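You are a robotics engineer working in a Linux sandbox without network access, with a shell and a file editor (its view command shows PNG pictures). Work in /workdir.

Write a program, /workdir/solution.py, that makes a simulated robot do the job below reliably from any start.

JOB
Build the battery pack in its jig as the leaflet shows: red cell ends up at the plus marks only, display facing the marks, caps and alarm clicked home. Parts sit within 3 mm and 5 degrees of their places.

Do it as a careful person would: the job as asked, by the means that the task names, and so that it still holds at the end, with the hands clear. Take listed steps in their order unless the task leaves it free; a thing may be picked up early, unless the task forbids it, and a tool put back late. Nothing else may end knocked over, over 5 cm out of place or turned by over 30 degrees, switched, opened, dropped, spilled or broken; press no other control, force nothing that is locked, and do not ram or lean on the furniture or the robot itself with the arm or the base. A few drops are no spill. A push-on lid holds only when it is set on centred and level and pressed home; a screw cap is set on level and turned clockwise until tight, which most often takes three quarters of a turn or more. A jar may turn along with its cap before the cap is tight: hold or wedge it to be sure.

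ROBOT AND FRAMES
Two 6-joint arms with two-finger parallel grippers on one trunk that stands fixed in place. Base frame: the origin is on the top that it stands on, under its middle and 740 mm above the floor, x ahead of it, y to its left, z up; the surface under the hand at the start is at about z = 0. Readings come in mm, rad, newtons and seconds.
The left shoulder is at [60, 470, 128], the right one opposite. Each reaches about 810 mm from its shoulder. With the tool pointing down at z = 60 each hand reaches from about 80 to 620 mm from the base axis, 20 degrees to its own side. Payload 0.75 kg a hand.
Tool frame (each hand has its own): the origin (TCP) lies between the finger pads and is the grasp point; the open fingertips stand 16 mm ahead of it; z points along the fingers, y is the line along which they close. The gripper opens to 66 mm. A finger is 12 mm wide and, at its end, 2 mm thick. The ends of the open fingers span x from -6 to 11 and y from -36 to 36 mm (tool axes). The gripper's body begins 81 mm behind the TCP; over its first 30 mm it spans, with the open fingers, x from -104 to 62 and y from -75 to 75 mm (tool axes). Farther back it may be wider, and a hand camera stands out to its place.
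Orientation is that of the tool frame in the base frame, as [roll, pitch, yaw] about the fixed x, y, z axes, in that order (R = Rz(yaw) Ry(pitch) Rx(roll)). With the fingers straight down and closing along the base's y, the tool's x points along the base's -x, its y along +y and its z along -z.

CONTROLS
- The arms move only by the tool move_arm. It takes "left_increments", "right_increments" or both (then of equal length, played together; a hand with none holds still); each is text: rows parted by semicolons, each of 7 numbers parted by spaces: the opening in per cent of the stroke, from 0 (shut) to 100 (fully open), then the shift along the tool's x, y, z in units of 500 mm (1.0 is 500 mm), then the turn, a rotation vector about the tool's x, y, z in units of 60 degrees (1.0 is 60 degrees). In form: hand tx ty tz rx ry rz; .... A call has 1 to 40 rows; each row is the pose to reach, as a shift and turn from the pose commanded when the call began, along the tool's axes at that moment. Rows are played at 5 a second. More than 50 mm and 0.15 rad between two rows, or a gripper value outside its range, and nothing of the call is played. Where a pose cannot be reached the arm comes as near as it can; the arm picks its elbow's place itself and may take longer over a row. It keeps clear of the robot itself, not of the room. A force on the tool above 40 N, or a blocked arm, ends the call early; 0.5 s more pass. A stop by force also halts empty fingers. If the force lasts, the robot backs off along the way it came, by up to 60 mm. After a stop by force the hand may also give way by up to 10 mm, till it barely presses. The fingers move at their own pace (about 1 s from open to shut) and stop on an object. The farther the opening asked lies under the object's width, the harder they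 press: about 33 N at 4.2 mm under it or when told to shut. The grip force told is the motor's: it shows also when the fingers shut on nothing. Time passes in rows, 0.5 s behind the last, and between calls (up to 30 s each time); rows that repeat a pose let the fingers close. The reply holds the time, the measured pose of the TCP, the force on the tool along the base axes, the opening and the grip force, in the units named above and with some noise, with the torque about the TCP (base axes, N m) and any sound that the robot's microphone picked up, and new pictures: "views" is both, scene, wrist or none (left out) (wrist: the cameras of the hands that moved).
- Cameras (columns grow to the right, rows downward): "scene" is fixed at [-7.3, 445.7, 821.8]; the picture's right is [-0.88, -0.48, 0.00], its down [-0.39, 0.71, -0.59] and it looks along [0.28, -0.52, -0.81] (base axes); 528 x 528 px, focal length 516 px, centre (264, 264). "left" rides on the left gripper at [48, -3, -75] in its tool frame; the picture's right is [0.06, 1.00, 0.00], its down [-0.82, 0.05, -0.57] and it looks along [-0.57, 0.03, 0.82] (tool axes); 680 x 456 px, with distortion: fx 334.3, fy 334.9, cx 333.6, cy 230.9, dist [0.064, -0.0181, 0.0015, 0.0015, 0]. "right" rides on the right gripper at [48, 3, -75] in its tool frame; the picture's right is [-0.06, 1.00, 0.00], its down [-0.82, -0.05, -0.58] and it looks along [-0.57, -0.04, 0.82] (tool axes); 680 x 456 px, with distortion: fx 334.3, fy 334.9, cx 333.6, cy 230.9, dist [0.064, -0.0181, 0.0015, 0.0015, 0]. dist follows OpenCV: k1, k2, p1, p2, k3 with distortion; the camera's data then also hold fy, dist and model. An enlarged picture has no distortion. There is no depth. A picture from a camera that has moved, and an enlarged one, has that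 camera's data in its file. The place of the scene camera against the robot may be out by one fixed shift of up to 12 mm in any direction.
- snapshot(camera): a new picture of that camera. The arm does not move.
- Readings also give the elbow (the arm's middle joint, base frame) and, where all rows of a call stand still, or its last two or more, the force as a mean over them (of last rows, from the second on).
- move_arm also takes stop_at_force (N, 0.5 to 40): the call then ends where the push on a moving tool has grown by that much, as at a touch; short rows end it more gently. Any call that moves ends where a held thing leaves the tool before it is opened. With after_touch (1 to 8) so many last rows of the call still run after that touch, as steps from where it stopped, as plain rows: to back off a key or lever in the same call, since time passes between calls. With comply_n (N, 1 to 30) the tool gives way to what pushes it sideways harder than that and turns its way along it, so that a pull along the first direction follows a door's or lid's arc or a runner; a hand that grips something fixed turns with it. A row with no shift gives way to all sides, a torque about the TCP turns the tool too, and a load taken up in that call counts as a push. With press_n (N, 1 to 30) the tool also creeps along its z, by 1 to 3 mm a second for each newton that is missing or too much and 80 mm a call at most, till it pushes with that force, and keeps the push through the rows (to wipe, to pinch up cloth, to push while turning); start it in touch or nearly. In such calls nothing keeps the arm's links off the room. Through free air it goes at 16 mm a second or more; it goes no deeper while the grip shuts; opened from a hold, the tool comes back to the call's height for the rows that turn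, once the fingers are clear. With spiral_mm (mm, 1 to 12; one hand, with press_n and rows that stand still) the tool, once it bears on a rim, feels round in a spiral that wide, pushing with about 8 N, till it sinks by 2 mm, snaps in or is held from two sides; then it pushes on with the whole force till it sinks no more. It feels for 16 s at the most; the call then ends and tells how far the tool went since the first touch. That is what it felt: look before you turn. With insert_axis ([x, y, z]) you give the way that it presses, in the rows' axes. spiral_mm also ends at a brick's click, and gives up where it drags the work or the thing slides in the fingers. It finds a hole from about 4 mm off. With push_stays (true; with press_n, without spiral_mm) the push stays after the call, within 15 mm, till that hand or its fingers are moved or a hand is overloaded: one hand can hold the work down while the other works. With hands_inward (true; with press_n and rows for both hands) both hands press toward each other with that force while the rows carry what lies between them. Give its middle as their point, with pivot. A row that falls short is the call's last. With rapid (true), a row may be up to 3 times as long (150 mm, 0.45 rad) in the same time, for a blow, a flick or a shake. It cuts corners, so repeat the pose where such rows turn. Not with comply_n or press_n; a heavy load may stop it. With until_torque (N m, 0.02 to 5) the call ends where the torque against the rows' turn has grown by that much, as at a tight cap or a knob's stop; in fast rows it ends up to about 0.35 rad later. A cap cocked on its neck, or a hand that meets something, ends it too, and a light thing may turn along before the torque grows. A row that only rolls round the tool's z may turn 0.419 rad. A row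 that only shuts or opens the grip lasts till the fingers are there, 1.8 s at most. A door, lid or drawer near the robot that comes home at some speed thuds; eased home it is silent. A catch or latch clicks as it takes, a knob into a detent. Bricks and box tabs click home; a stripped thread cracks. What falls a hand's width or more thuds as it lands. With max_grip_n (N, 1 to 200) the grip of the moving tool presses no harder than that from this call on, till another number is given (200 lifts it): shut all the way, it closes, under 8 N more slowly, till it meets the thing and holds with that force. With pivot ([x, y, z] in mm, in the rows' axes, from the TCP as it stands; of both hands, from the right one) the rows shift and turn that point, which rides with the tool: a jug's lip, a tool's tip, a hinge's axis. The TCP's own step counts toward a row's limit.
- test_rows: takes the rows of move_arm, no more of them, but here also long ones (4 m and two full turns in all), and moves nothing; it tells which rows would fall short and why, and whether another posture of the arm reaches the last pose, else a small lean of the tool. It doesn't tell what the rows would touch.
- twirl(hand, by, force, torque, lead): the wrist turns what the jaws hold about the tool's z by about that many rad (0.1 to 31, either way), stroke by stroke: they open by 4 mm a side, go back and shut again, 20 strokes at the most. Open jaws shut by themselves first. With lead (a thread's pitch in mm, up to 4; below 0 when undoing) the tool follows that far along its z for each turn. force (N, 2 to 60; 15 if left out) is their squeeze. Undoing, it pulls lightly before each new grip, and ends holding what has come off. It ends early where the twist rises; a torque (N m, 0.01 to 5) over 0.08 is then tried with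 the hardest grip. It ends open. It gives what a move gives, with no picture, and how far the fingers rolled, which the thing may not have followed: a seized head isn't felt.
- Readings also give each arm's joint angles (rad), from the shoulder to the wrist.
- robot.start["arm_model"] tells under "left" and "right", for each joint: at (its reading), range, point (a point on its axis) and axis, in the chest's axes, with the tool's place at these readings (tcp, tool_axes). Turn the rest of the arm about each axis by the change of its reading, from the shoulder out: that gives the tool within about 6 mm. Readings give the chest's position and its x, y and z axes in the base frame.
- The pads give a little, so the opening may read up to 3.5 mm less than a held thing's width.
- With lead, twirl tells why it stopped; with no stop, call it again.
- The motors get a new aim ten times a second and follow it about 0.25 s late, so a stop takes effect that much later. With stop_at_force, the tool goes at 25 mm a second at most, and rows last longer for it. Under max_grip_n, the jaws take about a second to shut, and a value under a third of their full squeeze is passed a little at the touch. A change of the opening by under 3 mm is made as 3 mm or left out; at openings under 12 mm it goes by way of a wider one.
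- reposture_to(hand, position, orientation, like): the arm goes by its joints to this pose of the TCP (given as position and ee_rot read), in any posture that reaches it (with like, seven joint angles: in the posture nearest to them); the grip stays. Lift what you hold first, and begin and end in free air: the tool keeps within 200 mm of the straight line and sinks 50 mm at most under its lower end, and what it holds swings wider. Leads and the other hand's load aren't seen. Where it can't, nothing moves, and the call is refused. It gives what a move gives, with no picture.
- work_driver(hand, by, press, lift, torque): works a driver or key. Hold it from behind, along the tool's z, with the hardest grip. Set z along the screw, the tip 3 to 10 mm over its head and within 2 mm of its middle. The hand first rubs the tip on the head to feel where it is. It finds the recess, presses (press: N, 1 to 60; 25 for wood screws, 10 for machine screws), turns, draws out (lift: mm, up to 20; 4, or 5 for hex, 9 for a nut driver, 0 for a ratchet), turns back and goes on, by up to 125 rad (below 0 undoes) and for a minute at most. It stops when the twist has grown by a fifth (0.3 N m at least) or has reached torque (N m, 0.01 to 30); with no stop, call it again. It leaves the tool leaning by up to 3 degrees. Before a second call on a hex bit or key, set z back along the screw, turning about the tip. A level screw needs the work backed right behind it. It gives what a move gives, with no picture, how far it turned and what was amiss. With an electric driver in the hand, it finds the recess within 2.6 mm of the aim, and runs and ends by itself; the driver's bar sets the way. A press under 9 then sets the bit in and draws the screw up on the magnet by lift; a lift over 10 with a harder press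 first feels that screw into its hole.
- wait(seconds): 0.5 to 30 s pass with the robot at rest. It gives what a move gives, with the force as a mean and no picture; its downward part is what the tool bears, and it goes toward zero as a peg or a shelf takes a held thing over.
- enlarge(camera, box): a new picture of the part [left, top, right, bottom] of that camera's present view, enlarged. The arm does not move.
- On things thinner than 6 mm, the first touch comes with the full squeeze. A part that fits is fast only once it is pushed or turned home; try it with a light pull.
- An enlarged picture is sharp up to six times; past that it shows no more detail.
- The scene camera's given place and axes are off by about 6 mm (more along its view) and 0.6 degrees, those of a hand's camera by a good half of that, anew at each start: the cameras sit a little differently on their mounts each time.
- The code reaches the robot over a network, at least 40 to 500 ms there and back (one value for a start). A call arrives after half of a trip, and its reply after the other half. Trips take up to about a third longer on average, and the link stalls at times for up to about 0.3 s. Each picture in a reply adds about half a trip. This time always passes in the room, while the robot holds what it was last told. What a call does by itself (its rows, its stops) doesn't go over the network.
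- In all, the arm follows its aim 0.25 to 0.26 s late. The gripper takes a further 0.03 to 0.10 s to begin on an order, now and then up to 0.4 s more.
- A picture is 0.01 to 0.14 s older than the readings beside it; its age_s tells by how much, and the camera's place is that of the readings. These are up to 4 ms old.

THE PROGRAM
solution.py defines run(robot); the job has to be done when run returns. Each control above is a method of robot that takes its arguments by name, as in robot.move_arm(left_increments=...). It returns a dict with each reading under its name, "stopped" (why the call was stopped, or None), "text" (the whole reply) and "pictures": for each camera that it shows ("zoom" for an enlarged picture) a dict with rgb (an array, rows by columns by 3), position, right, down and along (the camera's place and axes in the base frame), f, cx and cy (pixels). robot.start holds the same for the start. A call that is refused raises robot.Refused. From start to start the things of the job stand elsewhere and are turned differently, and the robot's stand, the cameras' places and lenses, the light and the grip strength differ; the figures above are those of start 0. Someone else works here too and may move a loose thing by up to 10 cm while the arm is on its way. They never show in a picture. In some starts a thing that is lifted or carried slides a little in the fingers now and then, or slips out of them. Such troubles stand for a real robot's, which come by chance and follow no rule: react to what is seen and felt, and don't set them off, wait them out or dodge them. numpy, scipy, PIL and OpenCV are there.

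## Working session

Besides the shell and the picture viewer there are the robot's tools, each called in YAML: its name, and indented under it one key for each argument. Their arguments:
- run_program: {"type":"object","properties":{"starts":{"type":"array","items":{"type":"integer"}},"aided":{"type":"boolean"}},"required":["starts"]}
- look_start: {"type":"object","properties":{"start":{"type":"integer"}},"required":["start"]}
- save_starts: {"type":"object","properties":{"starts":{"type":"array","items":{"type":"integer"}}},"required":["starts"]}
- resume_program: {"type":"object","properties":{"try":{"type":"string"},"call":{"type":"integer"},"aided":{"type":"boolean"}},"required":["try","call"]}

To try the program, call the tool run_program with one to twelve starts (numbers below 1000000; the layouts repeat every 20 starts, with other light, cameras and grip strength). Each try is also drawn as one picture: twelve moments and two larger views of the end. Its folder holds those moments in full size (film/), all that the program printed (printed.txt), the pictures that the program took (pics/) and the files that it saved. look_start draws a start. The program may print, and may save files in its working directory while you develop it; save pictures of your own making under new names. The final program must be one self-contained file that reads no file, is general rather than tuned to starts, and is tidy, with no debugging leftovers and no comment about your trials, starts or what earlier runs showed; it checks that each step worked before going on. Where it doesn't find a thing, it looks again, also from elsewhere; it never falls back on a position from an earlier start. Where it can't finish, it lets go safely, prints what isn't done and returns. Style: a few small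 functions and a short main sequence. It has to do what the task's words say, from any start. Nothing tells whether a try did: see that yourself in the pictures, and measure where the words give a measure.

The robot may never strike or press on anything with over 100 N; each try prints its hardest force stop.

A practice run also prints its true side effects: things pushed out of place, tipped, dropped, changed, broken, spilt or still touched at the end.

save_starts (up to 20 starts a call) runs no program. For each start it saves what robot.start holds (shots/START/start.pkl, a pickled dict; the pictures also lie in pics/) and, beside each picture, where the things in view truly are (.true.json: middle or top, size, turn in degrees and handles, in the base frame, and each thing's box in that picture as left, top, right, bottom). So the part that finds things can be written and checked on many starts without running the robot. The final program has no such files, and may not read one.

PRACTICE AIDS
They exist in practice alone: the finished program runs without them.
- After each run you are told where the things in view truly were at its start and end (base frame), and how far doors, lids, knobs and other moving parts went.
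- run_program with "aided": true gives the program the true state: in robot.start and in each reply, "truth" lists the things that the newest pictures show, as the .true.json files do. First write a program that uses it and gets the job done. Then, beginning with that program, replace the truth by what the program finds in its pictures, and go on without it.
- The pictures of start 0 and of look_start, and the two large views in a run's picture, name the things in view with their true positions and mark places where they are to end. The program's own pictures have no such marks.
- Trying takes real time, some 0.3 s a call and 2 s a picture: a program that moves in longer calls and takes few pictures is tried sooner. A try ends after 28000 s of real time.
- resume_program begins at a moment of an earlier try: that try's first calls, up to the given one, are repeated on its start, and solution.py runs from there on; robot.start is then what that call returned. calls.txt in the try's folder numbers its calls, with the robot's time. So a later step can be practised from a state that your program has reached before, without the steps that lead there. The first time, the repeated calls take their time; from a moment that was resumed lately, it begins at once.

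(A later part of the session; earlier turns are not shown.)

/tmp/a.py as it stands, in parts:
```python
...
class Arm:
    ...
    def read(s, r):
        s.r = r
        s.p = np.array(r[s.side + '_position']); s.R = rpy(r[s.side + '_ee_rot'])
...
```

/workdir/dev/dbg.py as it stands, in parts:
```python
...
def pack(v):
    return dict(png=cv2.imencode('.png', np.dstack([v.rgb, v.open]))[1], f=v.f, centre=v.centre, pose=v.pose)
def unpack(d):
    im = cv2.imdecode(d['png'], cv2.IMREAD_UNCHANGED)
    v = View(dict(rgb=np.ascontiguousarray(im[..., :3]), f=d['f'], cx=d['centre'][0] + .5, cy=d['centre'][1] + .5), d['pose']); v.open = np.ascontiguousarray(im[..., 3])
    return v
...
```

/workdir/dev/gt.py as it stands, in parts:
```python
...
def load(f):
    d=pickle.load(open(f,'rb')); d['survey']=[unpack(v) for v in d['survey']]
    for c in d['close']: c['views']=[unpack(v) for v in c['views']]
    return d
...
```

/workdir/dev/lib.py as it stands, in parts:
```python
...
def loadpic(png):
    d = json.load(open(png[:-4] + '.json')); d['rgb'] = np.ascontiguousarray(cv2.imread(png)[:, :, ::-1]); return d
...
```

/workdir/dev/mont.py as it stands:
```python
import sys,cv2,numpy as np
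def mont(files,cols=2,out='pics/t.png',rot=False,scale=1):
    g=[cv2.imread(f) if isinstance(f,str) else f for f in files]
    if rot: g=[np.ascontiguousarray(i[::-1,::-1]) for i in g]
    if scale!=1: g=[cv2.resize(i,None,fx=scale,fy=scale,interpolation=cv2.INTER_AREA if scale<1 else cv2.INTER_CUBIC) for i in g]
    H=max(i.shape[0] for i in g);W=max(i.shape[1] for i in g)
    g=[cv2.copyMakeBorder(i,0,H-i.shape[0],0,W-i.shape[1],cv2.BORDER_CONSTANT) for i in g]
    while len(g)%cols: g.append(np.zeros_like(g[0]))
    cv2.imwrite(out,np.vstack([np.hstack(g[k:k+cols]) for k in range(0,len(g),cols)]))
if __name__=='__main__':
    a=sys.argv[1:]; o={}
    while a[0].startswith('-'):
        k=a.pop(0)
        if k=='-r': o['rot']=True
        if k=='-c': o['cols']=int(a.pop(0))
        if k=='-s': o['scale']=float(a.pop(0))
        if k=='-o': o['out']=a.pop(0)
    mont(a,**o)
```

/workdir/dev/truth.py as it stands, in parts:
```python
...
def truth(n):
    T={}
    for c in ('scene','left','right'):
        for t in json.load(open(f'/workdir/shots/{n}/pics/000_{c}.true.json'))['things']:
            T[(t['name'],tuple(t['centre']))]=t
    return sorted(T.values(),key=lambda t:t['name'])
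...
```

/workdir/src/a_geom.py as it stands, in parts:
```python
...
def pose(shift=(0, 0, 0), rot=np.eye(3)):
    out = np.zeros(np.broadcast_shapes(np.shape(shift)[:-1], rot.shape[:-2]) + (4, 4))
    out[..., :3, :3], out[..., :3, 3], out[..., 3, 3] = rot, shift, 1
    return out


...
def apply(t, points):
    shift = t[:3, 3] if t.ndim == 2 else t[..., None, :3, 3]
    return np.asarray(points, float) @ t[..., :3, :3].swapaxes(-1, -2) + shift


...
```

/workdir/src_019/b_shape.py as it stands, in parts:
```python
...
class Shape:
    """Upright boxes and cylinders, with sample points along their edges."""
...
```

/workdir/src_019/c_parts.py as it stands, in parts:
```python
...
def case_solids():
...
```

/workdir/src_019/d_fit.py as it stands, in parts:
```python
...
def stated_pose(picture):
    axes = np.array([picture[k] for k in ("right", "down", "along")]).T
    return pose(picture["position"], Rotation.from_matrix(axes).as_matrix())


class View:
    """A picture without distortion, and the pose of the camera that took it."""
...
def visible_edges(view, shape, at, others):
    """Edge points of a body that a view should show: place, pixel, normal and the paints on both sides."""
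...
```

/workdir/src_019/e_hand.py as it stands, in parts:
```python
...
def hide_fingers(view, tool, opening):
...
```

```bash
cd /workdir && cat src/j_plan.py src/k_skills.py src/l_main.py
```

```text
# ---------------------------------------------------------------- planning grasps

ROOM = 12  # how much wider than a part the fingers open for it


@lru_cache
def grasps(kind):
    """Every way to hold a kind of part: the tool's pose on the part, the width pinched, and a cost."""
    found = []
    for point, axis, width, cost in kind.pinches:
        points, grade = hand_points(width + 4)
        for side, lean, (depth, shallow) in product(ENDS, range(-180, 180, 10), ((1.5, 4), (4, 0.5), (7, 0))):
            along = X if axis is Z else -Z
            square = pose(point, np.c_[np.cross(side * axis, along), side * axis, along])
            tool = square @ turn(Y, lean) @ pose((depth - TIP) * Z)
            if apply(inv(tool), kind.shape.corners)[:, 2].min() > -40:
                if (kind.shape.gaps(apply(tool, points[grade == 0])) > 0.5).all():
                    found.append((tool, width, cost + shallow))
    return [np.array(column) for column in zip(*found)]


def hold_cost(arm, tools, width, corners, clear, upright):
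    """How unwise it is to hold a part with these tool poses: for the arm, for the camera's view, and for the lean."""
    below = apply(inv(tools @ arm.mount), corners.mean(-2, keepdims=True) - 35 * Z)[:, 0]
    lifted = pose(np.maximum(115 - corners.min(-2), 45) * Z) @ tools
    return (hand_cost(arm, tools, width + ROOM, clear) + 0.5 * strain(arm.joints(lifted))
            + (15 * np.maximum(np.abs(below[:, 1] / below[:, 2]) - 0.5, 0)) ** 2
            + upright * (angle(tools[:, :3, 2], -Z) / 30) ** 2 + 30 * tools[:, 2, 1] ** 2)


def holds(bench, kind, at, clear, upright=1.0):
    """For each arm and grasp, the cost of holding a part at this pose, and the best twin of that pose."""
    on_part, widths, own = grasps(kind)
    tools = at @ kind.twins[:, None] @ on_part
    usable = (angle(tools[..., :3, 2], -Z) < 75) & (np.abs(tools[..., 2, 1]) < (0.2 if len(kind.twins) > 2 else 0.5))
    costs = np.full((2, *usable.shape), 1e3)
    for (k, arm), width in product(enumerate(bench.arms), set(widths)):
        some = usable & (widths == width)
        if some.any():
            costs[k, some] = hold_cost(arm, tools[some], width, apply(at, kind.shape.corners), clear, upright)
    return costs.min(1) + own / 2, at @ kind.twins[costs.argmin(1)]


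def resting_places(kind, heights):
    """Poses in which a part could be put down for a new grasp, at the roomiest level spots."""
    level = np.uint8((widen(heights, 4) + widen(-heights, 4) < 0.5) & (heights < BOARD_TOP + 1))
    low = np.uint8(heights < 25)
    room, air = (2 * cv2.distanceTransform(mask, cv2.DIST_L2, 3) for mask in (level, low))
    size = norm(kind.shape.bounds[1] - kind.shape.bounds[0]) / 2
    handy = (np.abs(GRID - (260, 0, 0)) < (150, 290, 1)).all(2)
    worth = (np.minimum(room, size + 30) + air / 3) * (room > size + 6) * handy
    for _ in range(4):
        best = np.unravel_index(worth.argmax(), worth.shape)
        if worth[best]:
            for rest in kind.rests:
                spins = abs(rest[2, 2]) > 0.5 and len(kind.twins) > 2
                for yaw in range(0, 1 if spins else 360, 45):
                    yield pose(GRID[best] + heights[best] * Z) @ turn(Z, yaw) @ rest
        worth[around(GRID[best], 130)] = 0


class Move:
    """One pick and place: the arm, its grasp, the part's pose before and after, and whether that is its seat."""

    def __init__(self, bench, part, start, end, cost, final):
        arm, grasp = np.unravel_index((start[0] + end[0]).argmin(), start[0].shape)
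        self.arm, self.part, self.cost, self.final = bench.arms[arm], part, cost, final
        self.on_part, self.width, _ = (column[grasp] for column in grasps(part.kind))
        self.start, self.goal = start[1][arm, grasp], end[1][arm, grasp]


def plan(bench, part, goal, regrasp=8):
    """The first move of the cheapest way to the goal; regrasp is the price of putting the part down between."""
    kind, heights = part.kind, bench.heights(part)
    clear = clearances(heights)
    start, end = holds(bench, kind, part.at, clear), holds(bench, kind, goal, clear, 1 + kind.middle[2] / 10)
    move = Move(bench, part, start, end, (start[0] + end[0]).min(), True)
    if move.cost < regrasp + 8:
        return move
    stops = [holds(bench, kind, at, clear) for at in resting_places(kind, heights)]
    if stops:
        table = np.array([stop[0].ravel() for stop in stops])
        onward = (table + end[0].ravel()).min(1)
        onward = np.minimum(onward, [((table + row).min(1) + regrasp + onward).min() for row in table])
        costs = (table + start[0].ravel()).min(1) + regrasp + onward
        if costs.min() < move.cost:
            return Move(bench, part, start, stops[costs.argmin()], costs.min(), False)
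    return move


# ---------------------------------------------------------------- picking and placing

def locate(bench, part, arm, sigma, centre=None):
    """Corrects a part's pose by an enlarged picture, searching ever wider. Gives the share of its edges found."""
    shape, out = part.kind.shape, part.kind.shape.corners - part.kind.middle
    views = [arm.zoom(apply(part.at, part.kind.middle + 1.15 * out + 4 * np.sign(out)))]
    others, centre = bench.bodies(part), pose(part.middle) if centre is None else centre
    best = part.at, 0.0
    for wide in (1, 2, 4):
        at, share, _ = fit(shape, part.at, views, wide * np.array(sigma), others, centre)
        best = max(best, (at, share - 0.025 * wide), key=lambda f: f[1])
        if best[1] > 0.6:
            break
    first = part.at  # DEBUG
    part.at, share, _ = fit(shape, best[0], views, sigma, others, centre, False)
    DEBUG('  refit share %.2f' % share, unstep(inv(centre) @ part.at @ inv(first) @ centre), 'wide', wide)
    SHOW(views, [(shape, part.at)], others, first=first, centre=centre, sigma=sigma)
    return share


def inspect(bench, part):
    """Looks at a part from nearby and from several sides, to make sure where it is and how it lies."""
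    kind, wide, close = part.kind, [], []
    arm = bench.arms[int(part.middle[1] < 0)]
    arm.opening = OPEN
    heading = np.degrees(np.arctan2(*(part.middle - arm.foot[:3, 3])[1::-1]))
    for k in range(3):
        reach = 170 + norm(kind.shape.bounds[1]) + 60 * (k == 0)
        options = [vantage(bench, arm, part.middle, reach, turn(Z, heading + flip) @ turn(Y, 160)) for flip in (0, 180)]
        travel(bench, arm, min(options, key=lambda option: option[1])[0])
        wide.append(sight_board(bench, arm))
        if k == 1:
            at = recognise(bench, kind, [Evidence(bench, view, part) for view in wide], part.middle)
            if at is None:
                raise Trouble(f"the {kind.name} is not where it was")
            part.at = at
        if k and kind.clicks:
            close.append(arm.zoom(part.middle + (norm(kind.shape.bounds[1]) / 2 + 14) * np.r_[np.eye(3), -np.eye(3)]))
            part.at, merit = best_way_up(kind, part.at, close, bench.bodies(part))
            SHOW(close, [(kind.shape, part.at)], bench.bodies(part))
            DEBUG('  way up', part.middle, part.at[:3, 2], 'merit %.2f' % merit)
            if merit < 0.25:
                bench.mistaken.append(part)
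                raise Trouble(f"the {kind.name} cannot be made out")
        elif k:
            return
        heading = heading + 90 if k == 0 or abs(part.at[2, 2]) > 0.7 else np.degrees(np.arctan2(*part.at[1::-1, 2]))


def wrong_way_up(bench, part, view):
    """Whether the colours in a view speak for a cell being turned end for end."""
    if part.kind is not CELL:
        return False
    turns = pose(CELL.middle) @ turn(X, np.array([0, 180])) @ pose(-CELL.middle)
    as_is, turned = support(CELL, part.at @ turns, [Evidence(bench, view, part)])[0]
    DEBUG('  looks %.2f %.2f' % (as_is, turned))
    return turned > as_is


def pick(bench, move, slack):
    """Takes hold of a part, unless it turns out to lie more than slack mm from where the plan has it."""
    arm, part, name, corners = move.arm, move.part, move.part.kind.name, move.part.kind.shape.corners
    part.at, tool = move.start, move.start @ move.on_part
    above = max(apply(part.at, corners)[:, 2].max() - apply(tool, TIP * Z)[2], 8) + 18
    arm.opening = move.width + ROOM
    travel(bench, arm, pose(above * Z) @ tool)
    view = sight_board(bench, arm)
    if arm.tool[2, 3] > tool[2, 3] + above + 12:
        arm.plumb(pose(above * Z) @ tool, within=4)
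        arm.play([arm.aim])
    if locate(bench, part, arm, [2.5, 2.5, 1.5, 2, 2, 3]) < 0.35 or wrong_way_up(bench, part, view):
        raise Trouble(f"the {name} is not where it was")
    if np.abs(apply(part.at - move.start, corners)).max() > slack:
        return False
    if arm.plumb(part.at @ move.on_part) > 3:
        raise Trouble(f"the fingers cannot get at the {name}")
    if arm.force[2] > TOUCH:
        arm.relax()
    arm.grip(0)
    DEBUG('  gripped %.1f of %.1f' % (arm.width, move.width), unstep(inv(arm.tool) @ part.at @ move.on_part))
    if abs(arm.width - move.width + 1.5) > 3:
        arm.grip(move.width + ROOM)
        raise Trouble(f"the fingers missed the {name}")
    off = unstep(inv(arm.tool) @ part.at @ move.on_part)
    part.origin = part.at
    arm.held, part.arm, part.place = part, arm, step(off * (1, 0, 1, 0, 1, 0)) @ inv(move.on_part)
    return True


def hover(bench, arm, goal):
    """Brings the held part above a pose and measures how it sits in the fingers. Gives a view, and if that worked."""
    part = arm.held
    aside = part.place[1, :3] @ goal[:3, :3].T * 38 * (part.kind.shape.bounds[1, 1] > 50)
    travel(bench, arm, pose(aside + (part.kind.entry + 18) * Z) @ goal @ inv(part.place))
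    view = sight_board(bench, arm)
    return view, locate(bench, part, arm, [1.5, 0.4, 1.5, 1, 3, 1], arm.tool @ pose(TIP * Z)) > 0.3


def release(arm):
    """Opens the fingers and draws them up."""
    part = arm.held
    part.place, part.arm, arm.held = part.at, None, None
    arm.grip(arm.width + ROOM)
    arm.plumb(pose(35 * Z) @ arm.tool, within=4)
    arm.play([arm.aim])


def put_down(bench, arm, goal):
    """Lowers the held part till it stands on the bench, and lets go."""
    part = arm.held
    hover(bench, arm, goal)
    arm.plumb(pose(-5 * Z) @ goal @ inv(part.place), apply(part.place, part.kind.middle), 5)
    arm.relax()
    release(arm)


def aim(bench, arm, goal, guide):
    """Hovers over the goal, and corrects it by where the camera sees the part that holds the seat, if one does."""
    kind, (wide, held) = arm.held.kind, hover(bench, arm, goal)
    if not held:
        raise Trouble(f"the {kind.name} has slipped")
    if guide is None:
        return goal
    mouth = goal[:3, 3] + kind.entry * Z
    close = arm.zoom(mouth + 65 * np.r_[np.eye(3), -np.eye(3)] * (1, 1, 0.3))
    level = [1.2, 1.2, 0.003, 0.002, 0.002, 0.3]
    at, share, _ = fit(guide.kind.shape, guide.at, [wide, close], level, bench.bodies(guide), pose(mouth))
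    seen = at @ inv(guide.at) @ goal
    DEBUG('  aim share %.2f' % share, seen[:3, 3] - goal[:3, 3])
    SHOW([wide, close], [(guide.kind.shape, at)], bench.bodies(guide), first=guide.at, centre=pose(mouth), held=arm.held.at, goal=goal, board=bench.board)
    return seen if share > 0.3 and norm(seen[:3, 3] - goal[:3, 3]) < 5 else goal


def insert(bench, arm, goal, guide):
    """Sinks the held part into its seat, aiming anew whenever it sticks on the way, and pushes a push fit home."""
    part, kind = arm.held, arm.held.kind
    for offset in [0 * X, 0 * X, *(turn(Z, np.array([270, 90, 330, 150, 30, 210]))[:, :3, 0] * 2)]:
        seat = pose(offset) @ aim(bench, arm, goal, guide)
        below = pose(-3 * Z) @ seat @ inv(part.place)
        point = apply(part.place, kind.middle - kind.middle[2] * seat[2, :3])
        sunk = arm.plumb(below, point, kind.entry + 3, 14) < 3 + max(kind.entry / 4, 3.5)
        DEBUG('  left %.1f' % (part.middle - apply(seat, kind.middle))[2], arm.clicked)
        if kind.clicks and sunk and not arm.clicked:
            arm.plumb(below, point, kind.entry + 3, 24)
            DEBUG('  pressed, left %.1f' % (part.middle - apply(seat, kind.middle))[2], arm.clicked)
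        if sunk or arm.clicked:
            return
        SHOW([arm.look()], [(kind.shape, part.at)], [])
        arm.relax()
    raise Trouble(f"the {kind.name} does not go in")


def press(bench, arm, part):
    """Pushes on top of a part with the shut fingertips. Gives whether it clicked home."""
    yaw, lean = np.meshgrid(np.arange(0, 360, 15), (180, 165, 195))
    tools = pose(part.middle + part.kind.middle) @ turn(Z, yaw.ravel()) @ turn(Y, lean.ravel()) @ pose(-TIP * Z)
    tool = tools[np.argmin(hand_cost(arm, tools, 0, clearances(bench.heights(part))) + 3 * (lean.ravel() != 180))]
    travel(bench, arm, pose(30 * Z) @ tool)
    sight_board(bench, arm)
    arm.grip(0)
    arm.plumb(pose(-4 * Z) @ tool, entry=6, firm=27)
    arm.relax()
    clicked = arm.clicked
    DEBUG('  pressed from above', apply(arm.tool, TIP * Z) - apply(tool, TIP * Z), clicked)
    arm.plumb(pose(35 * Z) @ arm.tool, within=4)
    return clicked


def sits(bench, arm, part):
    """Whether an enlarged picture shows the part where it should be."""
    goal, middle = part.at, part.middle
    share, off = locate(bench, part, arm, [1, 1, 1.5, 1, 1, 1]), part.middle - middle
    DEBUG('  seated', part.middle, 'off', off)
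    part.at = goal
    return share > 0.3 and norm(off) < 4


def build_in(bench, move, seat, guide):
    """Puts the held part into its seat, lets go, and makes sure that it is home."""
    arm, part = move.arm, move.part
    insert(bench, arm, move.goal, guide)
    arm.relax()
    part.seat = seat if arm.clicked else None
    release(arm)
    part.at = move.goal
    if part.seat is None and not (press if part.kind.clicks else sits)(bench, arm, part):
        raise Trouble(f"the {part.kind.name} is not home")
    part.seat = seat


# ---------------------------------------------------------------- the job

def look_around(bench):
    """Finds the board, and then all that is on the bench."""
    again, share = bench.board is not None, 0.0
    if not again:
        bench.board, share = find_board(View(bench.robot.start["pictures"]["scene"]))
    if share < 0.4:
        park(bench, *bench.arms)
        board, share = find_board(View(bench.robot.snapshot(camera="scene")["pictures"]["scene"]))
        if share > 0.3 and norm(unstep(inv(bench.board) @ board) * np.repeat([1, 4], 3)) > 8:
            bench.board = board
            for part in bench.parts:
                part.at = part.at if part.seat is None else board @ part.seat
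    take_stock(bench, survey(bench, again))


def free_hands(bench):
    """Puts down whatever the hands still hold, at the handiest free spot, or else where it came from."""
    for arm in bench.arms:
        part = arm.held
        if part:
            arm.play([arm.aim] * 3)
            if arm.width < 5:
                part.place, part.arm, arm.held = part.at, None, None
                continue
            heights = bench.heights(part)
            spots = list(resting_places(part.kind, heights)) or [part.origin]
            places = np.concatenate([at @ part.kind.twins for at in spots])
            corners = apply(places, part.kind.shape.corners)
            costs = hold_cost(arm, places @ inv(part.place), arm.width, corners, clearances(heights), 1)
            put_down(bench, arm, places[costs.argmin()])


def choose(bench, kind, goal):
    """The first move for the handiest loose part of a kind. One that lies on the pack goes first."""
    moves = [plan(bench, part, goal) for part in bench.parts if part.kind is kind and part.seat is None]
    if not moves:
        raise Trouble(f"no {kind.name} is to be seen")
    on_pack = [(np.abs(apply(inv(bench.board), move.part.middle)) < (20, 95, 200)).all() for move in moves]
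    return moves[np.argmin([move.cost for move in moves] - 60 * np.array(on_pack))]


def install(bench, kind, seat, by, careful):
    """Builds in a part of a kind, by way of new grasps where it lies awkwardly."""
    goal, guide = bench.board @ seat, next((part for part in bench.parts if part.kind is by), None)
    known = []
    for slack in range(4, 32, 2):
        move = choose(bench, kind, goal)
        part = move.part
        if part not in known and (careful or kind.clicks or abs(part.at[2, 2]) < 0.7):
            inspect(bench, part)
            known.append(part)
            continue
        DEBUG('MOVE', kind.name, part.middle, move.arm.side, 'cost %.1f' % move.cost, move.final, 't', max(a.reply['t'] for a in bench.arms), 'tilts %.0f %.0f' % (angle((move.start @ move.on_part)[:3, 2], -Z), angle((move.goal @ move.on_part)[:3, 2], -Z)), 'width', move.width, 'cpu %.0f' % time.process_time())
        if move.cost > 200:
            break
        if not pick(bench, move, slack):
            continue
        if move.final:
            return build_in(bench, move, seat, guide)
        put_down(bench, move.arm, move.goal)
        careful, known = True, []
    raise Trouble(f"there is no way to bring the {kind.name} to its place")


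def steps_left(bench):
    return [(kind, seat, by) for kind, seat, by in STEPS if not any(part.seat is seat for part in bench.parts)]


def finish(bench, setbacks):
    """Frees and parks both hands, and tells what has been done."""
    for _ in range(3):
        try:
            free_hands(bench)
            park(bench, *bench.arms)
            break
        except setbacks as trouble:
            print(f"The hands are not clear yet: {trouble}.")
    left = [kind.name for kind, _, _ in steps_left(bench)]
    print(f"Not built in: {', '.join(left)}." if left else "The pack is built.")


def run(robot):
    bench, setbacks = Bench(robot), (Trouble, robot.Refused, ValueError)
    troubles, in_doubt = 0, True
    while steps_left(bench) and troubles < 6:
        try:
            if in_doubt:
                free_hands(bench)
                look_around(bench)
            install(bench, *steps_left(bench)[0], troubles > 0)
            in_doubt, troubles = False, 0
        except setbacks as trouble:
            print(f"Trying again: {trouble}.")
            DEBUG('TROUBLE', trouble)
            in_doubt, troubles = True, troubles + 1
    finish(bench, setbacks)
```

```bash
cd /workdir && cat dev/dbg.py dev/lib.py dev/build.py dev/final.py dev/sub.py dev/bias.py; ls runs | tr '\n' ' '; df -h /workdir | tail -1
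```

```text
import pickle, time
np.set_printoptions(precision=2, suppress=True, linewidth=170)
def DEBUG(*a):
    if globals().get('OFFLINE'): return print(*a)
    with open('debug.txt', 'a') as f: print(*a, file=f)
def pack(v):
    return dict(png=cv2.imencode('.png', np.dstack([v.rgb, v.open]))[1], f=v.f, centre=v.centre, pose=v.pose)
def unpack(d):
    im = cv2.imdecode(d['png'], cv2.IMREAD_UNCHANGED)
    v = View(dict(rgb=np.ascontiguousarray(im[..., :3]), f=d['f'], cx=d['centre'][0] + .5, cy=d['centre'][1] + .5), d['pose']); v.open = np.ascontiguousarray(im[..., 3])
    return v
class Spy:
    def __init__(s, robot): s.robot, s.start, s.Refused, s.truth = robot, robot.start, robot.Refused, {}; s.keep(robot.start)
    def keep(s, r):
        for t in r.get('truth') or []: s.truth[(t['name'], tuple(t['centre']))] = t
        if r.get('truth'): s.last = r['truth']
        return r
    def __getattr__(s, k): return lambda **kw: s.keep(getattr(s.robot, k)(**kw))

import re
def HEARD(r):
    m = re.findall(r'[^\n]*(?:click|sound|thud|heard)[^\n]*', r['text'], re.I)
    return ' | '.join(m)[:200]
SHOWN = [0]
def SHOW(views, bodies, others, **more):
    if globals().get('OFFLINE'): return
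    view = views[-1]
    im = view.rgb[:, :, ::-1].copy(); im[view.open == 0] //= 2
    for s, at in bodies:
        for p in visible_edges(view, s, at, others)[1]:
            cv2.circle(im, tuple(np.int32(np.rint(p * 16))), 14, (255, 0, 255), -1, cv2.LINE_AA, 4)
    SHOWN[0] += 1; cv2.putText(im, str(SHOWN[0]), (5, 25), 0, 0.8, (255, 255, 255), 2)
    cv2.imwrite('show%03d.jpg' % SHOWN[0], im); DEBUG('  [show %d]' % SHOWN[0])
    pickle.dump(dict(view=pack(view), views=[pack(v) for v in views[:-1]], truth=getattr(SPY[0], 'last', None), **more, bodies=[(s.solids, at) for s, at in bodies], others=[(s.solids, at) for s, at in others]), open('show%03d.pkl' % SHOWN[0], 'wb'))
CALLS, SPY = [], []
def TRACE(arm):
    r = arm.reply
    CALLS.append((arm.side, r['t'], arm.aim.copy(), arm.q.copy(), arm.force, r[arm.side + '_moment'], arm.width, arm.sag.copy()))
    extra = [l for l in r['text'].split('\n') if l.strip() and not l.startswith(('left_', 'right_', 'chest', 't:', 'left joints', 'right joints'))]
    extra = [l for l in extra if '.png' not in l and 'so far' not in l]
    if extra or r['stopped']: DEBUG('  TEXT', r['t'], r['stopped'], extra)
def STEP(arm, miss, spin, barred):
    DEBUG('    step', miss, spin, arm.force, 'B' * int(barred))
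if 'run' in globals() and not globals().get('OFFLINE'):
    real_run = run
    def run(robot):
        t0 = time.time()
        SPY.append(Spy(robot))
        try: real_run(SPY[0])
        finally:
            pickle.dump(CALLS, open('calls.pkl', 'wb')); DEBUG('END real %.0f cpu %.0f' % (time.time() - t0, time.process_time()))
import sys, json, pickle, glob, os, time
OFFLINE=True
sys.path.insert(0, '/workdir/dev')
from mont import mont
for f in [g[9:] for g in sorted(glob.glob('/workdir/src/*.py'))]:
    exec(compile(open('/workdir/' + f).read(), f, 'exec'))
exec(open('/workdir/dev/dbg.py').read())
def loadpic(png):
    d = json.load(open(png[:-4] + '.json')); d['rgb'] = np.ascontiguousarray(cv2.imread(png)[:, :, ::-1]); return d
def overlay(view, bodies, scale=2, crop=None):
    im = cv2.resize(view.rgb[:, :, ::-1], None, fx=scale, fy=scale, interpolation=cv2.INTER_CUBIC)
    for i, (s, at) in enumerate(bodies):
        _, px, n, pa = visible_edges(view, s, at, bodies[:i] + bodies[i + 1:])
        for p in (px + 0.5) * scale - 0.5:
            cv2.circle(im, tuple(np.int32(np.rint(p * 16))), 16, (255, 0, 255), -1, cv2.LINE_AA, 4)
    if crop: im = im[int(crop[1] * scale):int(crop[3] * scale), int(crop[0] * scale):int(crop[2] * scale)]
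    return im
def locate(view, shape, at, sigma, others=(), coarse=True):
    frame = pose(view.eye)
    new, share, info = fit(shape, at, [view], sigma, others, frame, coarse)
    view.pose = at @ inv(new) @ view.pose
    return share, info
from scipy.spatial import cKDTree
def bundle(make, D, free, items, spacing, widths=(4,4,3,3,2.5,2,1.5,1.2), sigd=1.0, span=14):
    D = dict(D); D0 = dict(D)
    for it, width in enumerate(widths):
        S = Shape(make(D), spacing)
        T0 = np.array(make(D), float)[:, :6]
        dT = [(np.array(make({**D, k: D[k] + 0.01}), float)[:, :6] - T0) / 0.01 for k in free]
        K = len(free); A = np.eye(K) / sigd ** 2 * 10.0; b = -np.array([D[k] - D0[k] for k in free]) / sigd ** 2 * 10; sh = []; back = []
        for I in items:
            at = I['at']; R_, J_, W_, E_ = [], [], [], []
            for v in I['views']:
                pt, px, n, pa = visible_edges(v, S, at, I.get('others', ()))
                if len(pt) < 10: continue
                loc = apply(inv(at), pt)
                corner, rounded, _ = S.edges_from(apply(inv(at), v.eye))
                idx = cKDTree(rounded).query(loc)[1]; loc = corner[idx]
                own = np.where(idx < len(S.edges[3]), S.edges[3][np.minimum(idx, len(S.edges[3]) - 1)], np.abs(S.gaps(loc) + 1e3 * ~S.round).argmin(1))
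                c = np.clip((loc - S.lo[own]) / (S.hi[own] - S.lo[own]), 0, 1)
                rows = edge_rows(v, pt, n, at)
                J_.append(np.stack([((d[own, :3] * (1 - c) + d[own, 3:] * c) * rows[:, :3]).sum(1) for d in dT], 1)); R_.append(rows)
                st, w = edge_response(v, px, n, pa, span)
                where, worth = nearest_peaks(st, w, np.zeros(len(px)), width); W_.append(worth); E_.append(where)
            if not R_: continue
            rows, Jd, worth, where = map(np.concatenate, (R_, J_, W_, E_)); sh.append(worth.mean())
            Hc = (rows.T * worth) @ rows + np.diag(1 / np.square(I.get('sigma', [2, 2, 2, 1, 1, 1]), dtype=float)); Hx = (Jd.T * worth) @ rows; g = (rows.T * worth) @ where
            A += (Jd.T * worth) @ Jd - Hx @ np.linalg.solve(Hc, Hx.T)
            b += (Jd.T * worth) @ where - Hx @ np.linalg.solve(Hc, g); back.append((I, Hc, Hx, g))
        d = np.linalg.solve(A, b)
        for k, x in zip(free, d): D[k] = round(float(D[k] + x), 3)
        for I, Hc, Hx, g in back: I['at'] = I['at'] @ step(np.linalg.solve(Hc, g - Hx.T @ d))
    print('share', np.array(sh), 'last change %.2f' % np.abs(d).max())
    print(', '.join('%s=%.2f' % (k, v) for k, v in D.items()))
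    return D
def zviews(l):
    vs = [View(z) for z in l['zooms']]; full = View(l['r']['pictures'][l['side']])
    m = cv2.dilate(MASKS[l['side']].astype(np.uint8), np.ones((3, 3)))
    for v in vs:
        v.rel = inv(full.pose) @ v.pose
        g = np.dstack(np.meshgrid(np.arange(v.rgb.shape[1]), np.arange(v.rgb.shape[0])))
        v.open[sample(m, (g - v.centre) / v.f * full.f + full.centre, cv2.INTER_NEAREST) > 0] = 0
    full.open[m > 0] = 0
    return full, vs
MASKS = pickle.load(open('/workdir/dev/masks.pkl', 'rb'))
def finger_mask(pics):
    m = np.percentile([View(p).rgb.max(2) for p in pics], 80, axis=0) < 95
    return cv2.dilate(m.astype(np.uint8), np.ones((9, 9))) > 0
"""python dev/build.py [extra.py ...] -> solution.py (src + extras). Files named z_* are left out when extras are given."""
import sys, glob
extra = sys.argv[1:]
files = sorted(glob.glob('/workdir/src/*.py'))
open('/workdir/solution.py', 'w').write(''.join(open(f).read() for f in files + extra))
"""python dev/final.py -> solution.py from src, without the debugging calls."""
import glob, re, ast
text = ''.join(open(f).read() for f in sorted(glob.glob('/workdir/src/*.py')))
lines = [l for l in text.split('\n') if not re.match(r'\s*(DEBUG|SHOW|STEP|TRACE)\(', l) and '# DEBUG' not in l]
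text = '\n'.join(lines)
ast.parse(text)
assert not re.search(r'DEBUG|SHOW|TRACE|\bSTEP\b|\btime\.', text)
open('/workdir/solution.py', 'w').write(text)
for i, l in enumerate(lines, 1):
    if len(l) > 120: print(i, len(l), l.strip())
print(len(lines), 'lines')
def sub(p,a,b):
    p='/workdir/src/'+p+'.py'; s=open(p).read(); assert s.count(a)==1,(p,a,s.count(a)); open(p,'w').write(s.replace(a,b,1))
"""Error of the held part's estimated place at each hover, relative to the case, in tool-like (camera) terms."""
exec(open('/workdir/dev/lib.py').read())
NAMES={'cell':'battery cell','spacer':'cell spacer','contact board':'contact board','lock cap':'lock cap','alarm':'voltage alarm','socket cap':'socket cap'}
KS={len(k.shape.solids):k for k in KINDS}
def kind_of(solids):
    for k in KINDS:
        if len(k.shape.solids)==len(solids) and np.allclose(k.shape.solids[0][:2],solids[0][:2]): return k
rows=[]
for f in sorted(glob.glob('/workdir/runs/01[78]*/show*.pkl')+glob.glob('/workdir/runs/02*/show*.pkl')):
    d=pickle.load(open(f,'rb'))
    if not d.get('sigma') or d['sigma'][1]!=0.4 or not d['truth']: continue
    k=kind_of(d['bodies'][0][0]); at=d['bodies'][0][1]; board=d['others'][-1][1]
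    case=[t for t in d['truth'] if t['name']=='cell case']
    if not case: continue
    m=apply(at,k.shape.bounds.mean(0)); rel=m-board[:3,3]
    if norm(rel[:2])>110: continue
    c=[np.array(t['centre'])-np.array(case[0]['centre'])*(1,1,0) for t in d['truth'] if t['name']==NAMES[k.name]]
    if not c: continue
    e=min((rel-x for x in c),key=norm)
    tool=d['centre']; fx=unit(tool[:3,0]*(1,1,0)); fy=np.cross(-Z,fx)
    rows.append((k.name,f.split('/')[-2][4:],f[-7:-4],e,np.array([e@fx,e@fy,e[2]])))
for k in KINDS:
    R=[r for r in rows if r[0]==k.name]; E=np.array([r[4] for r in R])
    print(k.name,len(R),'mean',E.mean(0),'sd',E.std(0))
    if k in (SPACER,CONTACT):
        for r in R: print('   ',*r[1:])
002_start2 003_start0 004_start0 005_start0 005_start2 006_start0 007_start0 008_start0 009_start0 010_start0 011_start2 011_start4 012_start10 012_start13 012_start21 012_start3 012_start32 012_start39 012_start47 012_start54 012_start69 013_start0 013_start17 014_start0 015_start0 015_start10 015_start17 015_start2 016_start101 016_start104 016_start107 016_start108 016_start109 016_start110 016_start112 016_start113 017_start122 017_start124 017_start126 017_start129 017_start133 017_start134 017_start136 017_start138 018_start140 018_start143 018_start145 018_start146 018_start151 018_start153 018_start155 018_start157 018_start158 018_start159 019_start200 019_start201 019_start203 019_start205 019_start207 019_start211 019_start212 019_start216 019_start217 019_start219 020_start222 020_start224 020_start226 020_start228 020_start229 020_start230 020_start233 020_start234 020_start235 020_start238 021_start226 021_start234 021_start238 022_start234 023_start234 024_start234 /dev/vda        252G  6.4G   75G   8% /
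```

```bash
cd /workdir && cat > dev/hov.py <<'EOF'
"""Collects the hovers of spacer / contact board over the pack: wide + zoom views, estimates and truth."""
exec(open('/workdir/dev/lib.py').read())
NAMES={'cell':'battery cell','spacer':'cell spacer','contact board':'contact board','lock cap':'lock cap','alarm':'voltage alarm','socket cap':'socket cap'}
def kind_of(solids):
    for k in KINDS:
        if len(k.shape.solids)==len(solids) and np.allclose(k.shape.solids[0][:2],solids[0][:2]): return k
out=[]
for run in sorted(glob.glob('/workdir/runs/01[678]*')+glob.glob('/workdir/runs/021*')):
    pics=sorted(glob.glob(run+'/pics/*.png'),key=lambda p:int(os.path.basename(p).split('_')[0]))
    meta=[json.load(open(p[:-4]+'.json')) for p in pics]
    for f in sorted(glob.glob(run+'/show*.pkl')):
        d=pickle.load(open(f,'rb'))
        if not d.get('sigma') or d['sigma'][1]!=0.4 or not d['truth']: continue
        k=kind_of(d['bodies'][0][0]); at=d['bodies'][0][1]; board=d['others'][-1][1]
        if k is None: continue
        case=[t for t in d['truth'] if t['name']=='cell case']
        if not case: continue
        m=apply(at,k.shape.bounds.mean(0)); rel=m-board[:3,3]
        if norm(rel[:2])>110 or rel[2]<70: continue
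        c=[t for t in d['truth'] if t['name']==NAMES[k.name]]
        if not c: continue
        t=min(c,key=lambda t:norm(rel-np.array(t['centre'])+np.array(case[0]['centre'])*(1,1,0)))
        z=unpack(d['view'])
        idx=[i for i,m_ in enumerate(meta) if abs(m_['f']-z.f)<1e-6 and np.abs(loadpic(pics[i])['rgb'].astype(int)-z.rgb).mean()<0.01]
        if not idx: print('no pic',f); continue
        i=idx[0]
        w=loadpic(pics[i-1]); assert 'dist' in w
        wide=View(w,z.pose@inv(stated_pose(meta[i]))@stated_pose(w))
        tool=d['centre']@pose(-TIP*Z)
        out.append(dict(run=run[-12:],n=f[-7:-4],kind=k.name,at=at,board=board,truth=t,case=case[0],tool=tool,zoom=d['view'],wide=pack(wide),side=os.path.basename(pics[i-1])[:-4].split('_')[1],others=d['others'],first=d['first']))
pickle.dump(out,open('/workdir/dev/hov.pkl','wb'))
from collections import Counter
print(Counter(o['kind'] for o in out)); print(out[0]['truth'],out[0]['case'])
EOF
time python dev/hov.py
```

```text
Counter({'cell': 174, 'lock cap': 57, 'contact board': 44, 'spacer': 35, 'socket cap': 25, 'alarm': 24})
{'name': 'battery cell', 'centre': [283.0, -88.0, 151.0], 'size': [21.0, 21.0, 70.0], 'yaw': -85.0, 'tilt': 179, 'foot_top_z': [116.0, 186.0]} {'name': 'cell case', 'centre': [282.0, -25.0, 52.0], 'size': [180.0, 28.0, 85.0], 'yaw': -90.0, 'tilt': 0, 'foot_top_z': [9.0, 94.0]}
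real	0m37.483s
user	0m32.277s
sys	0m2.841s
```

```bash
cd /workdir && cat > dev/hov2.py <<'EOF'
exec(open('/workdir/dev/lib.py').read())
H=pickle.load(open('/workdir/dev/hov.pkl','rb'))
KN={k.name:k for k in KINDS}
def group_edges(view, group, at, others):
    bodies = [(shape, at @ seat) for shape, seat in group]
    found = [visible_edges(view, *body, [b for b in bodies if b is not body] + list(others)) for body in bodies]
    return [np.concatenate(c) for c in zip(*found)]
CASE=Shape(case_solids(),1.5)
def seated(h):
    res=[];rest=[]
    for s,at in h['others'][:-1]:
        k=[k for k in KINDS if len(k.shape.solids)==len(s) and np.allclose(k.shape.solids[0][:2],s[0][:2])][0]
        rel=inv(h['board'])@at
        ok=any(kk is k and norm(apply(rel,k.middle)-apply(seat,k.middle))<3.5 for kk,seat,_ in STEPS)
        (res if ok else rest).append((k.shape,rel if ok else at))
    return res,rest
def err(h,board):
    k=KN[h['kind']]
    m=apply(inv(board)@h['at'],k.shape.bounds.mean(0))
    true=apply(pose(rot=inv(h['board'])[:3,:3]),np.array(h['truth']['centre'])-np.array(h['case']['centre'])*(1,1,0))
    return m-true
if __name__=='__main__':
  for name in sys.argv[1].split(','):
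    E=[]
    for h in H:
        if h['kind']!=name: continue
        k=KN[name]; wide,zoom=unpack(h['wide']),unpack(h['zoom']); hide_fingers(wide,h['tool'],26.5)
        built,rest=seated(h); rest=rest+[(k.shape,h['at'])]
        mouth=pose(apply(h['board'],85*Z))
        res=[err(h,h['board'])]; sh=[]
        for grp,views,sig in (([(BOARD,np.eye(4))]+built,[wide],[2,2,1.5,.6,.6,.4]),([(CASE,np.eye(4))]+built,[wide],[2,2,1.5,.6,.6,.4]),([(CASE,np.eye(4))]+built,[wide,zoom],[2,2,1.5,.6,.6,.4]),([(BOARD,np.eye(4))]+built,[wide,zoom],[2,2,1.5,.6,.6,.4])):
            at,share,_=fit(grp,h['board'],views,sig,rest,mouth,edges=group_edges)
            res.append(err(h,at)); sh.append(share)
        E.append(res)
        print(h['run'],h['n'],h['side'][0],*['%5.1f %5.1f %5.1f |'%tuple(e) for e in res],np.array(sh))
    E=np.array(E); print(name,'mean',E.mean(0).ravel(),'\nsd',E.std(0).ravel())
EOF
time python dev/hov2.py spacer
```

```text
016_start101 026 r  -0.3  -2.0   2.1 |  -1.2  -0.3   2.2 |  -1.7   0.3   1.8 |  -1.6   0.2   1.9 |  -1.2  -0.3   2.2 | [0.47 0.47 0.49 0.5 ]
016_start107 026 l  -1.2   0.5   1.2 |  -1.0   0.9   0.5 |  -1.0   0.5   0.4 |  -1.0   0.5   0.5 |  -1.0   0.9   0.6 | [0.77 0.82 0.83 0.77]
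016_start108 026 l   0.5  -1.1   0.6 |   0.1  -0.2   0.6 |   0.6  -0.1   0.4 |   0.6  -0.0   0.5 |   0.1  -0.2   0.7 | [0.74 0.79 0.78 0.74]
016_start109 026 r   1.5   1.0   0.7 |  -0.5   1.1  -0.3 |  -0.2   1.3   0.0 |  -0.2   1.3   0.0 |  -0.4   1.0  -0.2 | [0.7  0.76 0.77 0.71]
016_start110 026 l   0.4   1.2   1.2 |  -0.4   0.0   0.6 |  -0.4  -0.1   0.4 |  -0.2  -0.1   0.5 |  -0.3   0.0   0.7 | [0.73 0.72 0.72 0.72]
016_start112 026 r  -0.6  -1.8   0.3 |  -0.1  -0.5   0.1 |  -0.1  -0.1   0.2 |  -0.2  -0.1   0.3 |  -0.2  -0.5  -0.1 | [0.66 0.65 0.65 0.65]
016_start113 026 r   0.5  -0.8   0.9 |  -0.9   0.6   0.7 |  -1.1   0.4   0.3 |  -1.1   0.3   0.3 |  -0.9   0.5   0.7 | [0.61 0.63 0.62 0.6 ]
017_start122 021 r   2.0  -0.6   0.1 |   0.1  -0.1  -1.2 |   0.4   0.0  -0.7 |   0.2  -0.0  -0.6 |   0.1  -0.1  -1.1 | [0.7  0.75 0.76 0.71]
017_start124 024 r   0.5   0.4   1.0 |   0.3   0.9  -0.0 |   0.1   1.0  -0.3 |   0.2   1.0  -0.2 |   0.3   0.9  -0.1 | [0.69 0.73 0.73 0.7 ]
017_start126 024 l   1.4  -0.2   0.5 |   0.6   0.3   0.9 |   1.0  -0.3   0.7 |   0.6  -0.2   0.9 |   0.6   0.3   0.8 | [0.73 0.81 0.81 0.74]
017_start129 020 r  -0.0  -0.8   0.8 |   0.2   0.6  -0.2 |   0.2   0.9   0.1 |   0.1   0.8   0.1 |   0.2   0.5  -0.2 | [0.66 0.69 0.68 0.66]
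017_start133 022 r  -1.3  -2.1   0.7 |  -0.3  -0.9   0.5 |  -0.1  -0.8   1.0 |  -0.1  -0.9   1.1 |  -0.3  -1.0   0.5 | [0.71 0.74 0.74 0.7 ]
017_start134 021 r   0.5   1.6   0.3 |  -0.4  -0.1  -0.8 |  -0.3  -0.1  -0.6 |  -0.3  -0.1  -0.5 |  -0.4  -0.1  -0.8 | [0.7  0.75 0.76 0.71]
017_start136 022 r  -0.8  -0.2   0.7 |  -0.3   0.9   0.3 |  -0.2   0.8   0.2 |  -0.3   0.7   0.3 |  -0.4   0.8   0.3 | [0.64 0.66 0.66 0.64]
017_start138 020 r   1.3  -1.9   0.5 |  -0.4  -0.7  -0.3 |  -0.3  -0.6   0.4 |  -0.3  -0.5   0.5 |  -0.4  -0.7  -0.4 | [0.64 0.68 0.65 0.63]
018_start140 021 l  -0.2   0.4  -0.2 |  -0.4   0.3  -0.5 |   0.1   0.1  -1.0 |   0.1   0.2  -0.9 |  -0.4   0.4  -0.5 | [0.76 0.81 0.8  0.76]
018_start143 022 r   0.7   0.4  -0.9 |  -0.3  -0.5  -0.8 |  -0.5  -0.3  -0.6 |  -0.5  -0.3  -0.5 |  -0.2  -0.5  -0.8 | [0.62 0.68 0.69 0.64]
018_start145 021 r  -0.2  -2.9  -0.8 |  -0.3  -0.9  -1.2 |   0.1  -1.0  -1.4 |   0.1  -1.0  -1.3 |  -0.3  -0.9  -1.1 | [0.7  0.72 0.72 0.69]
018_start146 025 l   0.9  -1.8   1.2 |  -1.0  -1.5   0.8 |  -1.0  -1.9   0.4 |  -1.0  -2.0   0.6 |  -1.0  -1.4   0.9 | [0.75 0.79 0.8  0.75]
018_start151 022 r   0.2  -1.0   0.5 |   0.3   0.5  -1.7 |   0.4   1.4  -1.5 |   0.4   1.3  -1.3 |   0.3   0.4  -1.6 | [0.66 0.68 0.67 0.65]
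018_start153 022 r   0.9  -2.3   0.3 |  -0.1  -0.3  -1.1 |  -0.2  -0.3  -1.0 |  -0.2  -0.2  -0.9 |  -0.0  -0.3  -1.6 | [0.69 0.74 0.72 0.67]
018_start153 024 r  -0.4  -2.3  -0.4 |  -1.1  -0.4  -1.6 |  -1.1  -0.3  -0.7 |  -1.2  -0.2  -0.6 |  -1.2  -0.4  -1.5 | [0.69 0.72 0.71 0.68]
018_start153 026 r  -0.5  -2.7   0.3 |  -1.0  -0.8  -1.0 |  -1.0  -0.8  -0.2 |  -1.0  -0.8  -0.2 |  -1.0  -0.8  -1.0 | [0.7  0.75 0.73 0.69]
018_start153 028 r   0.5  -0.3   0.0 |   0.2   0.4  -0.9 |   0.2   0.5  -0.1 |   0.1   0.4  -0.0 |   0.1   0.3  -1.0 | [0.69 0.75 0.73 0.68]
018_start153 030 r   0.0   0.9  -0.8 |  -0.2   2.6  -1.7 |   0.2   3.2  -1.1 |   0.1   3.2  -0.8 |  -0.1   2.6  -1.6 | [0.61 0.63 0.63 0.61]
018_start155 021 r   0.4  -1.2  -0.6 |   0.2  -0.5  -1.2 |   0.3  -0.2  -0.8 |   0.3  -0.3  -0.7 |   0.2  -0.5  -1.1 | [0.74 0.75 0.75 0.74]
018_start157 021 r   0.8   2.7  -0.3 |  -0.7   1.2  -0.8 |  -0.8   0.9  -0.7 |  -0.8   1.0  -0.4 |  -0.7   1.2  -0.7 | [0.64 0.66 0.66 0.62]
018_start158 021 r  -0.7   2.0  -0.1 |  -0.2   0.7  -1.8 |   0.1   1.3  -1.3 |   0.0   1.3  -1.3 |  -0.2   0.7  -1.8 | [0.66 0.68 0.67 0.65]
018_start159 021 r   1.3  -0.2  -0.7 |  -0.4   0.9  -0.9 |  -0.7   1.1  -0.9 |  -0.7   0.9  -0.9 |  -0.4   0.9  -0.9 | [0.67 0.72 0.72 0.66]
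021_start226 024 r  -0.4  -1.0  -0.9 |  -0.4   0.4  -1.2 |  -0.1   0.4  -0.6 |  -0.1   0.4  -0.5 |  -0.4   0.4  -1.0 | [0.71 0.75 0.74 0.71]
021_start226 026 r  -0.5  -0.6  -0.1 |  -0.7   0.1  -0.2 |  -0.3   0.1   0.4 |  -0.3   0.0   0.5 |  -0.7  -0.0  -0.1 | [0.69 0.7  0.7  0.68]
021_start234 020 r   0.6  -0.5  -0.1 |  -0.5   0.5  -0.2 |  -0.5   0.8  -0.4 |  -0.6   0.8  -0.4 |  -0.5   0.4  -0.3 | [0.71 0.73 0.73 0.71]
021_start238 020 r   2.4  -2.1   0.4 |   0.3   0.2  -0.4 |   0.0  -0.3   0.1 |   0.0  -0.3   0.1 |   0.2   0.1  -0.5 | [0.67 0.71 0.7  0.66]
021_start238 022 r   2.2  -1.8   0.1 |   0.3  -0.1  -1.1 |   0.4  -0.3  -0.2 |   0.4  -0.3  -0.1 |   0.3  -0.1  -1.0 | [0.75 0.81 0.8  0.73]
021_start238 024 r   1.5  -2.1   1.2 |  -0.3  -0.3  -0.1 |  -0.2  -0.6   0.6 |  -0.3  -0.6   0.6 |  -0.3  -0.3  -0.1 | [0.72 0.81 0.8  0.73]
spacer mean [ 0.4  -0.67  0.28 -0.3   0.14 -0.4  -0.22  0.2  -0.18 -0.25  0.19 -0.1  -0.3   0.12 -0.4 ] 
sd [0.92 1.37 0.7  0.46 0.76 0.89 0.55 0.88 0.73 0.53 0.88 0.72 0.45 0.75 0.88]
real	0m25.081s
user	0m40.249s
sys	0m0.307s
```

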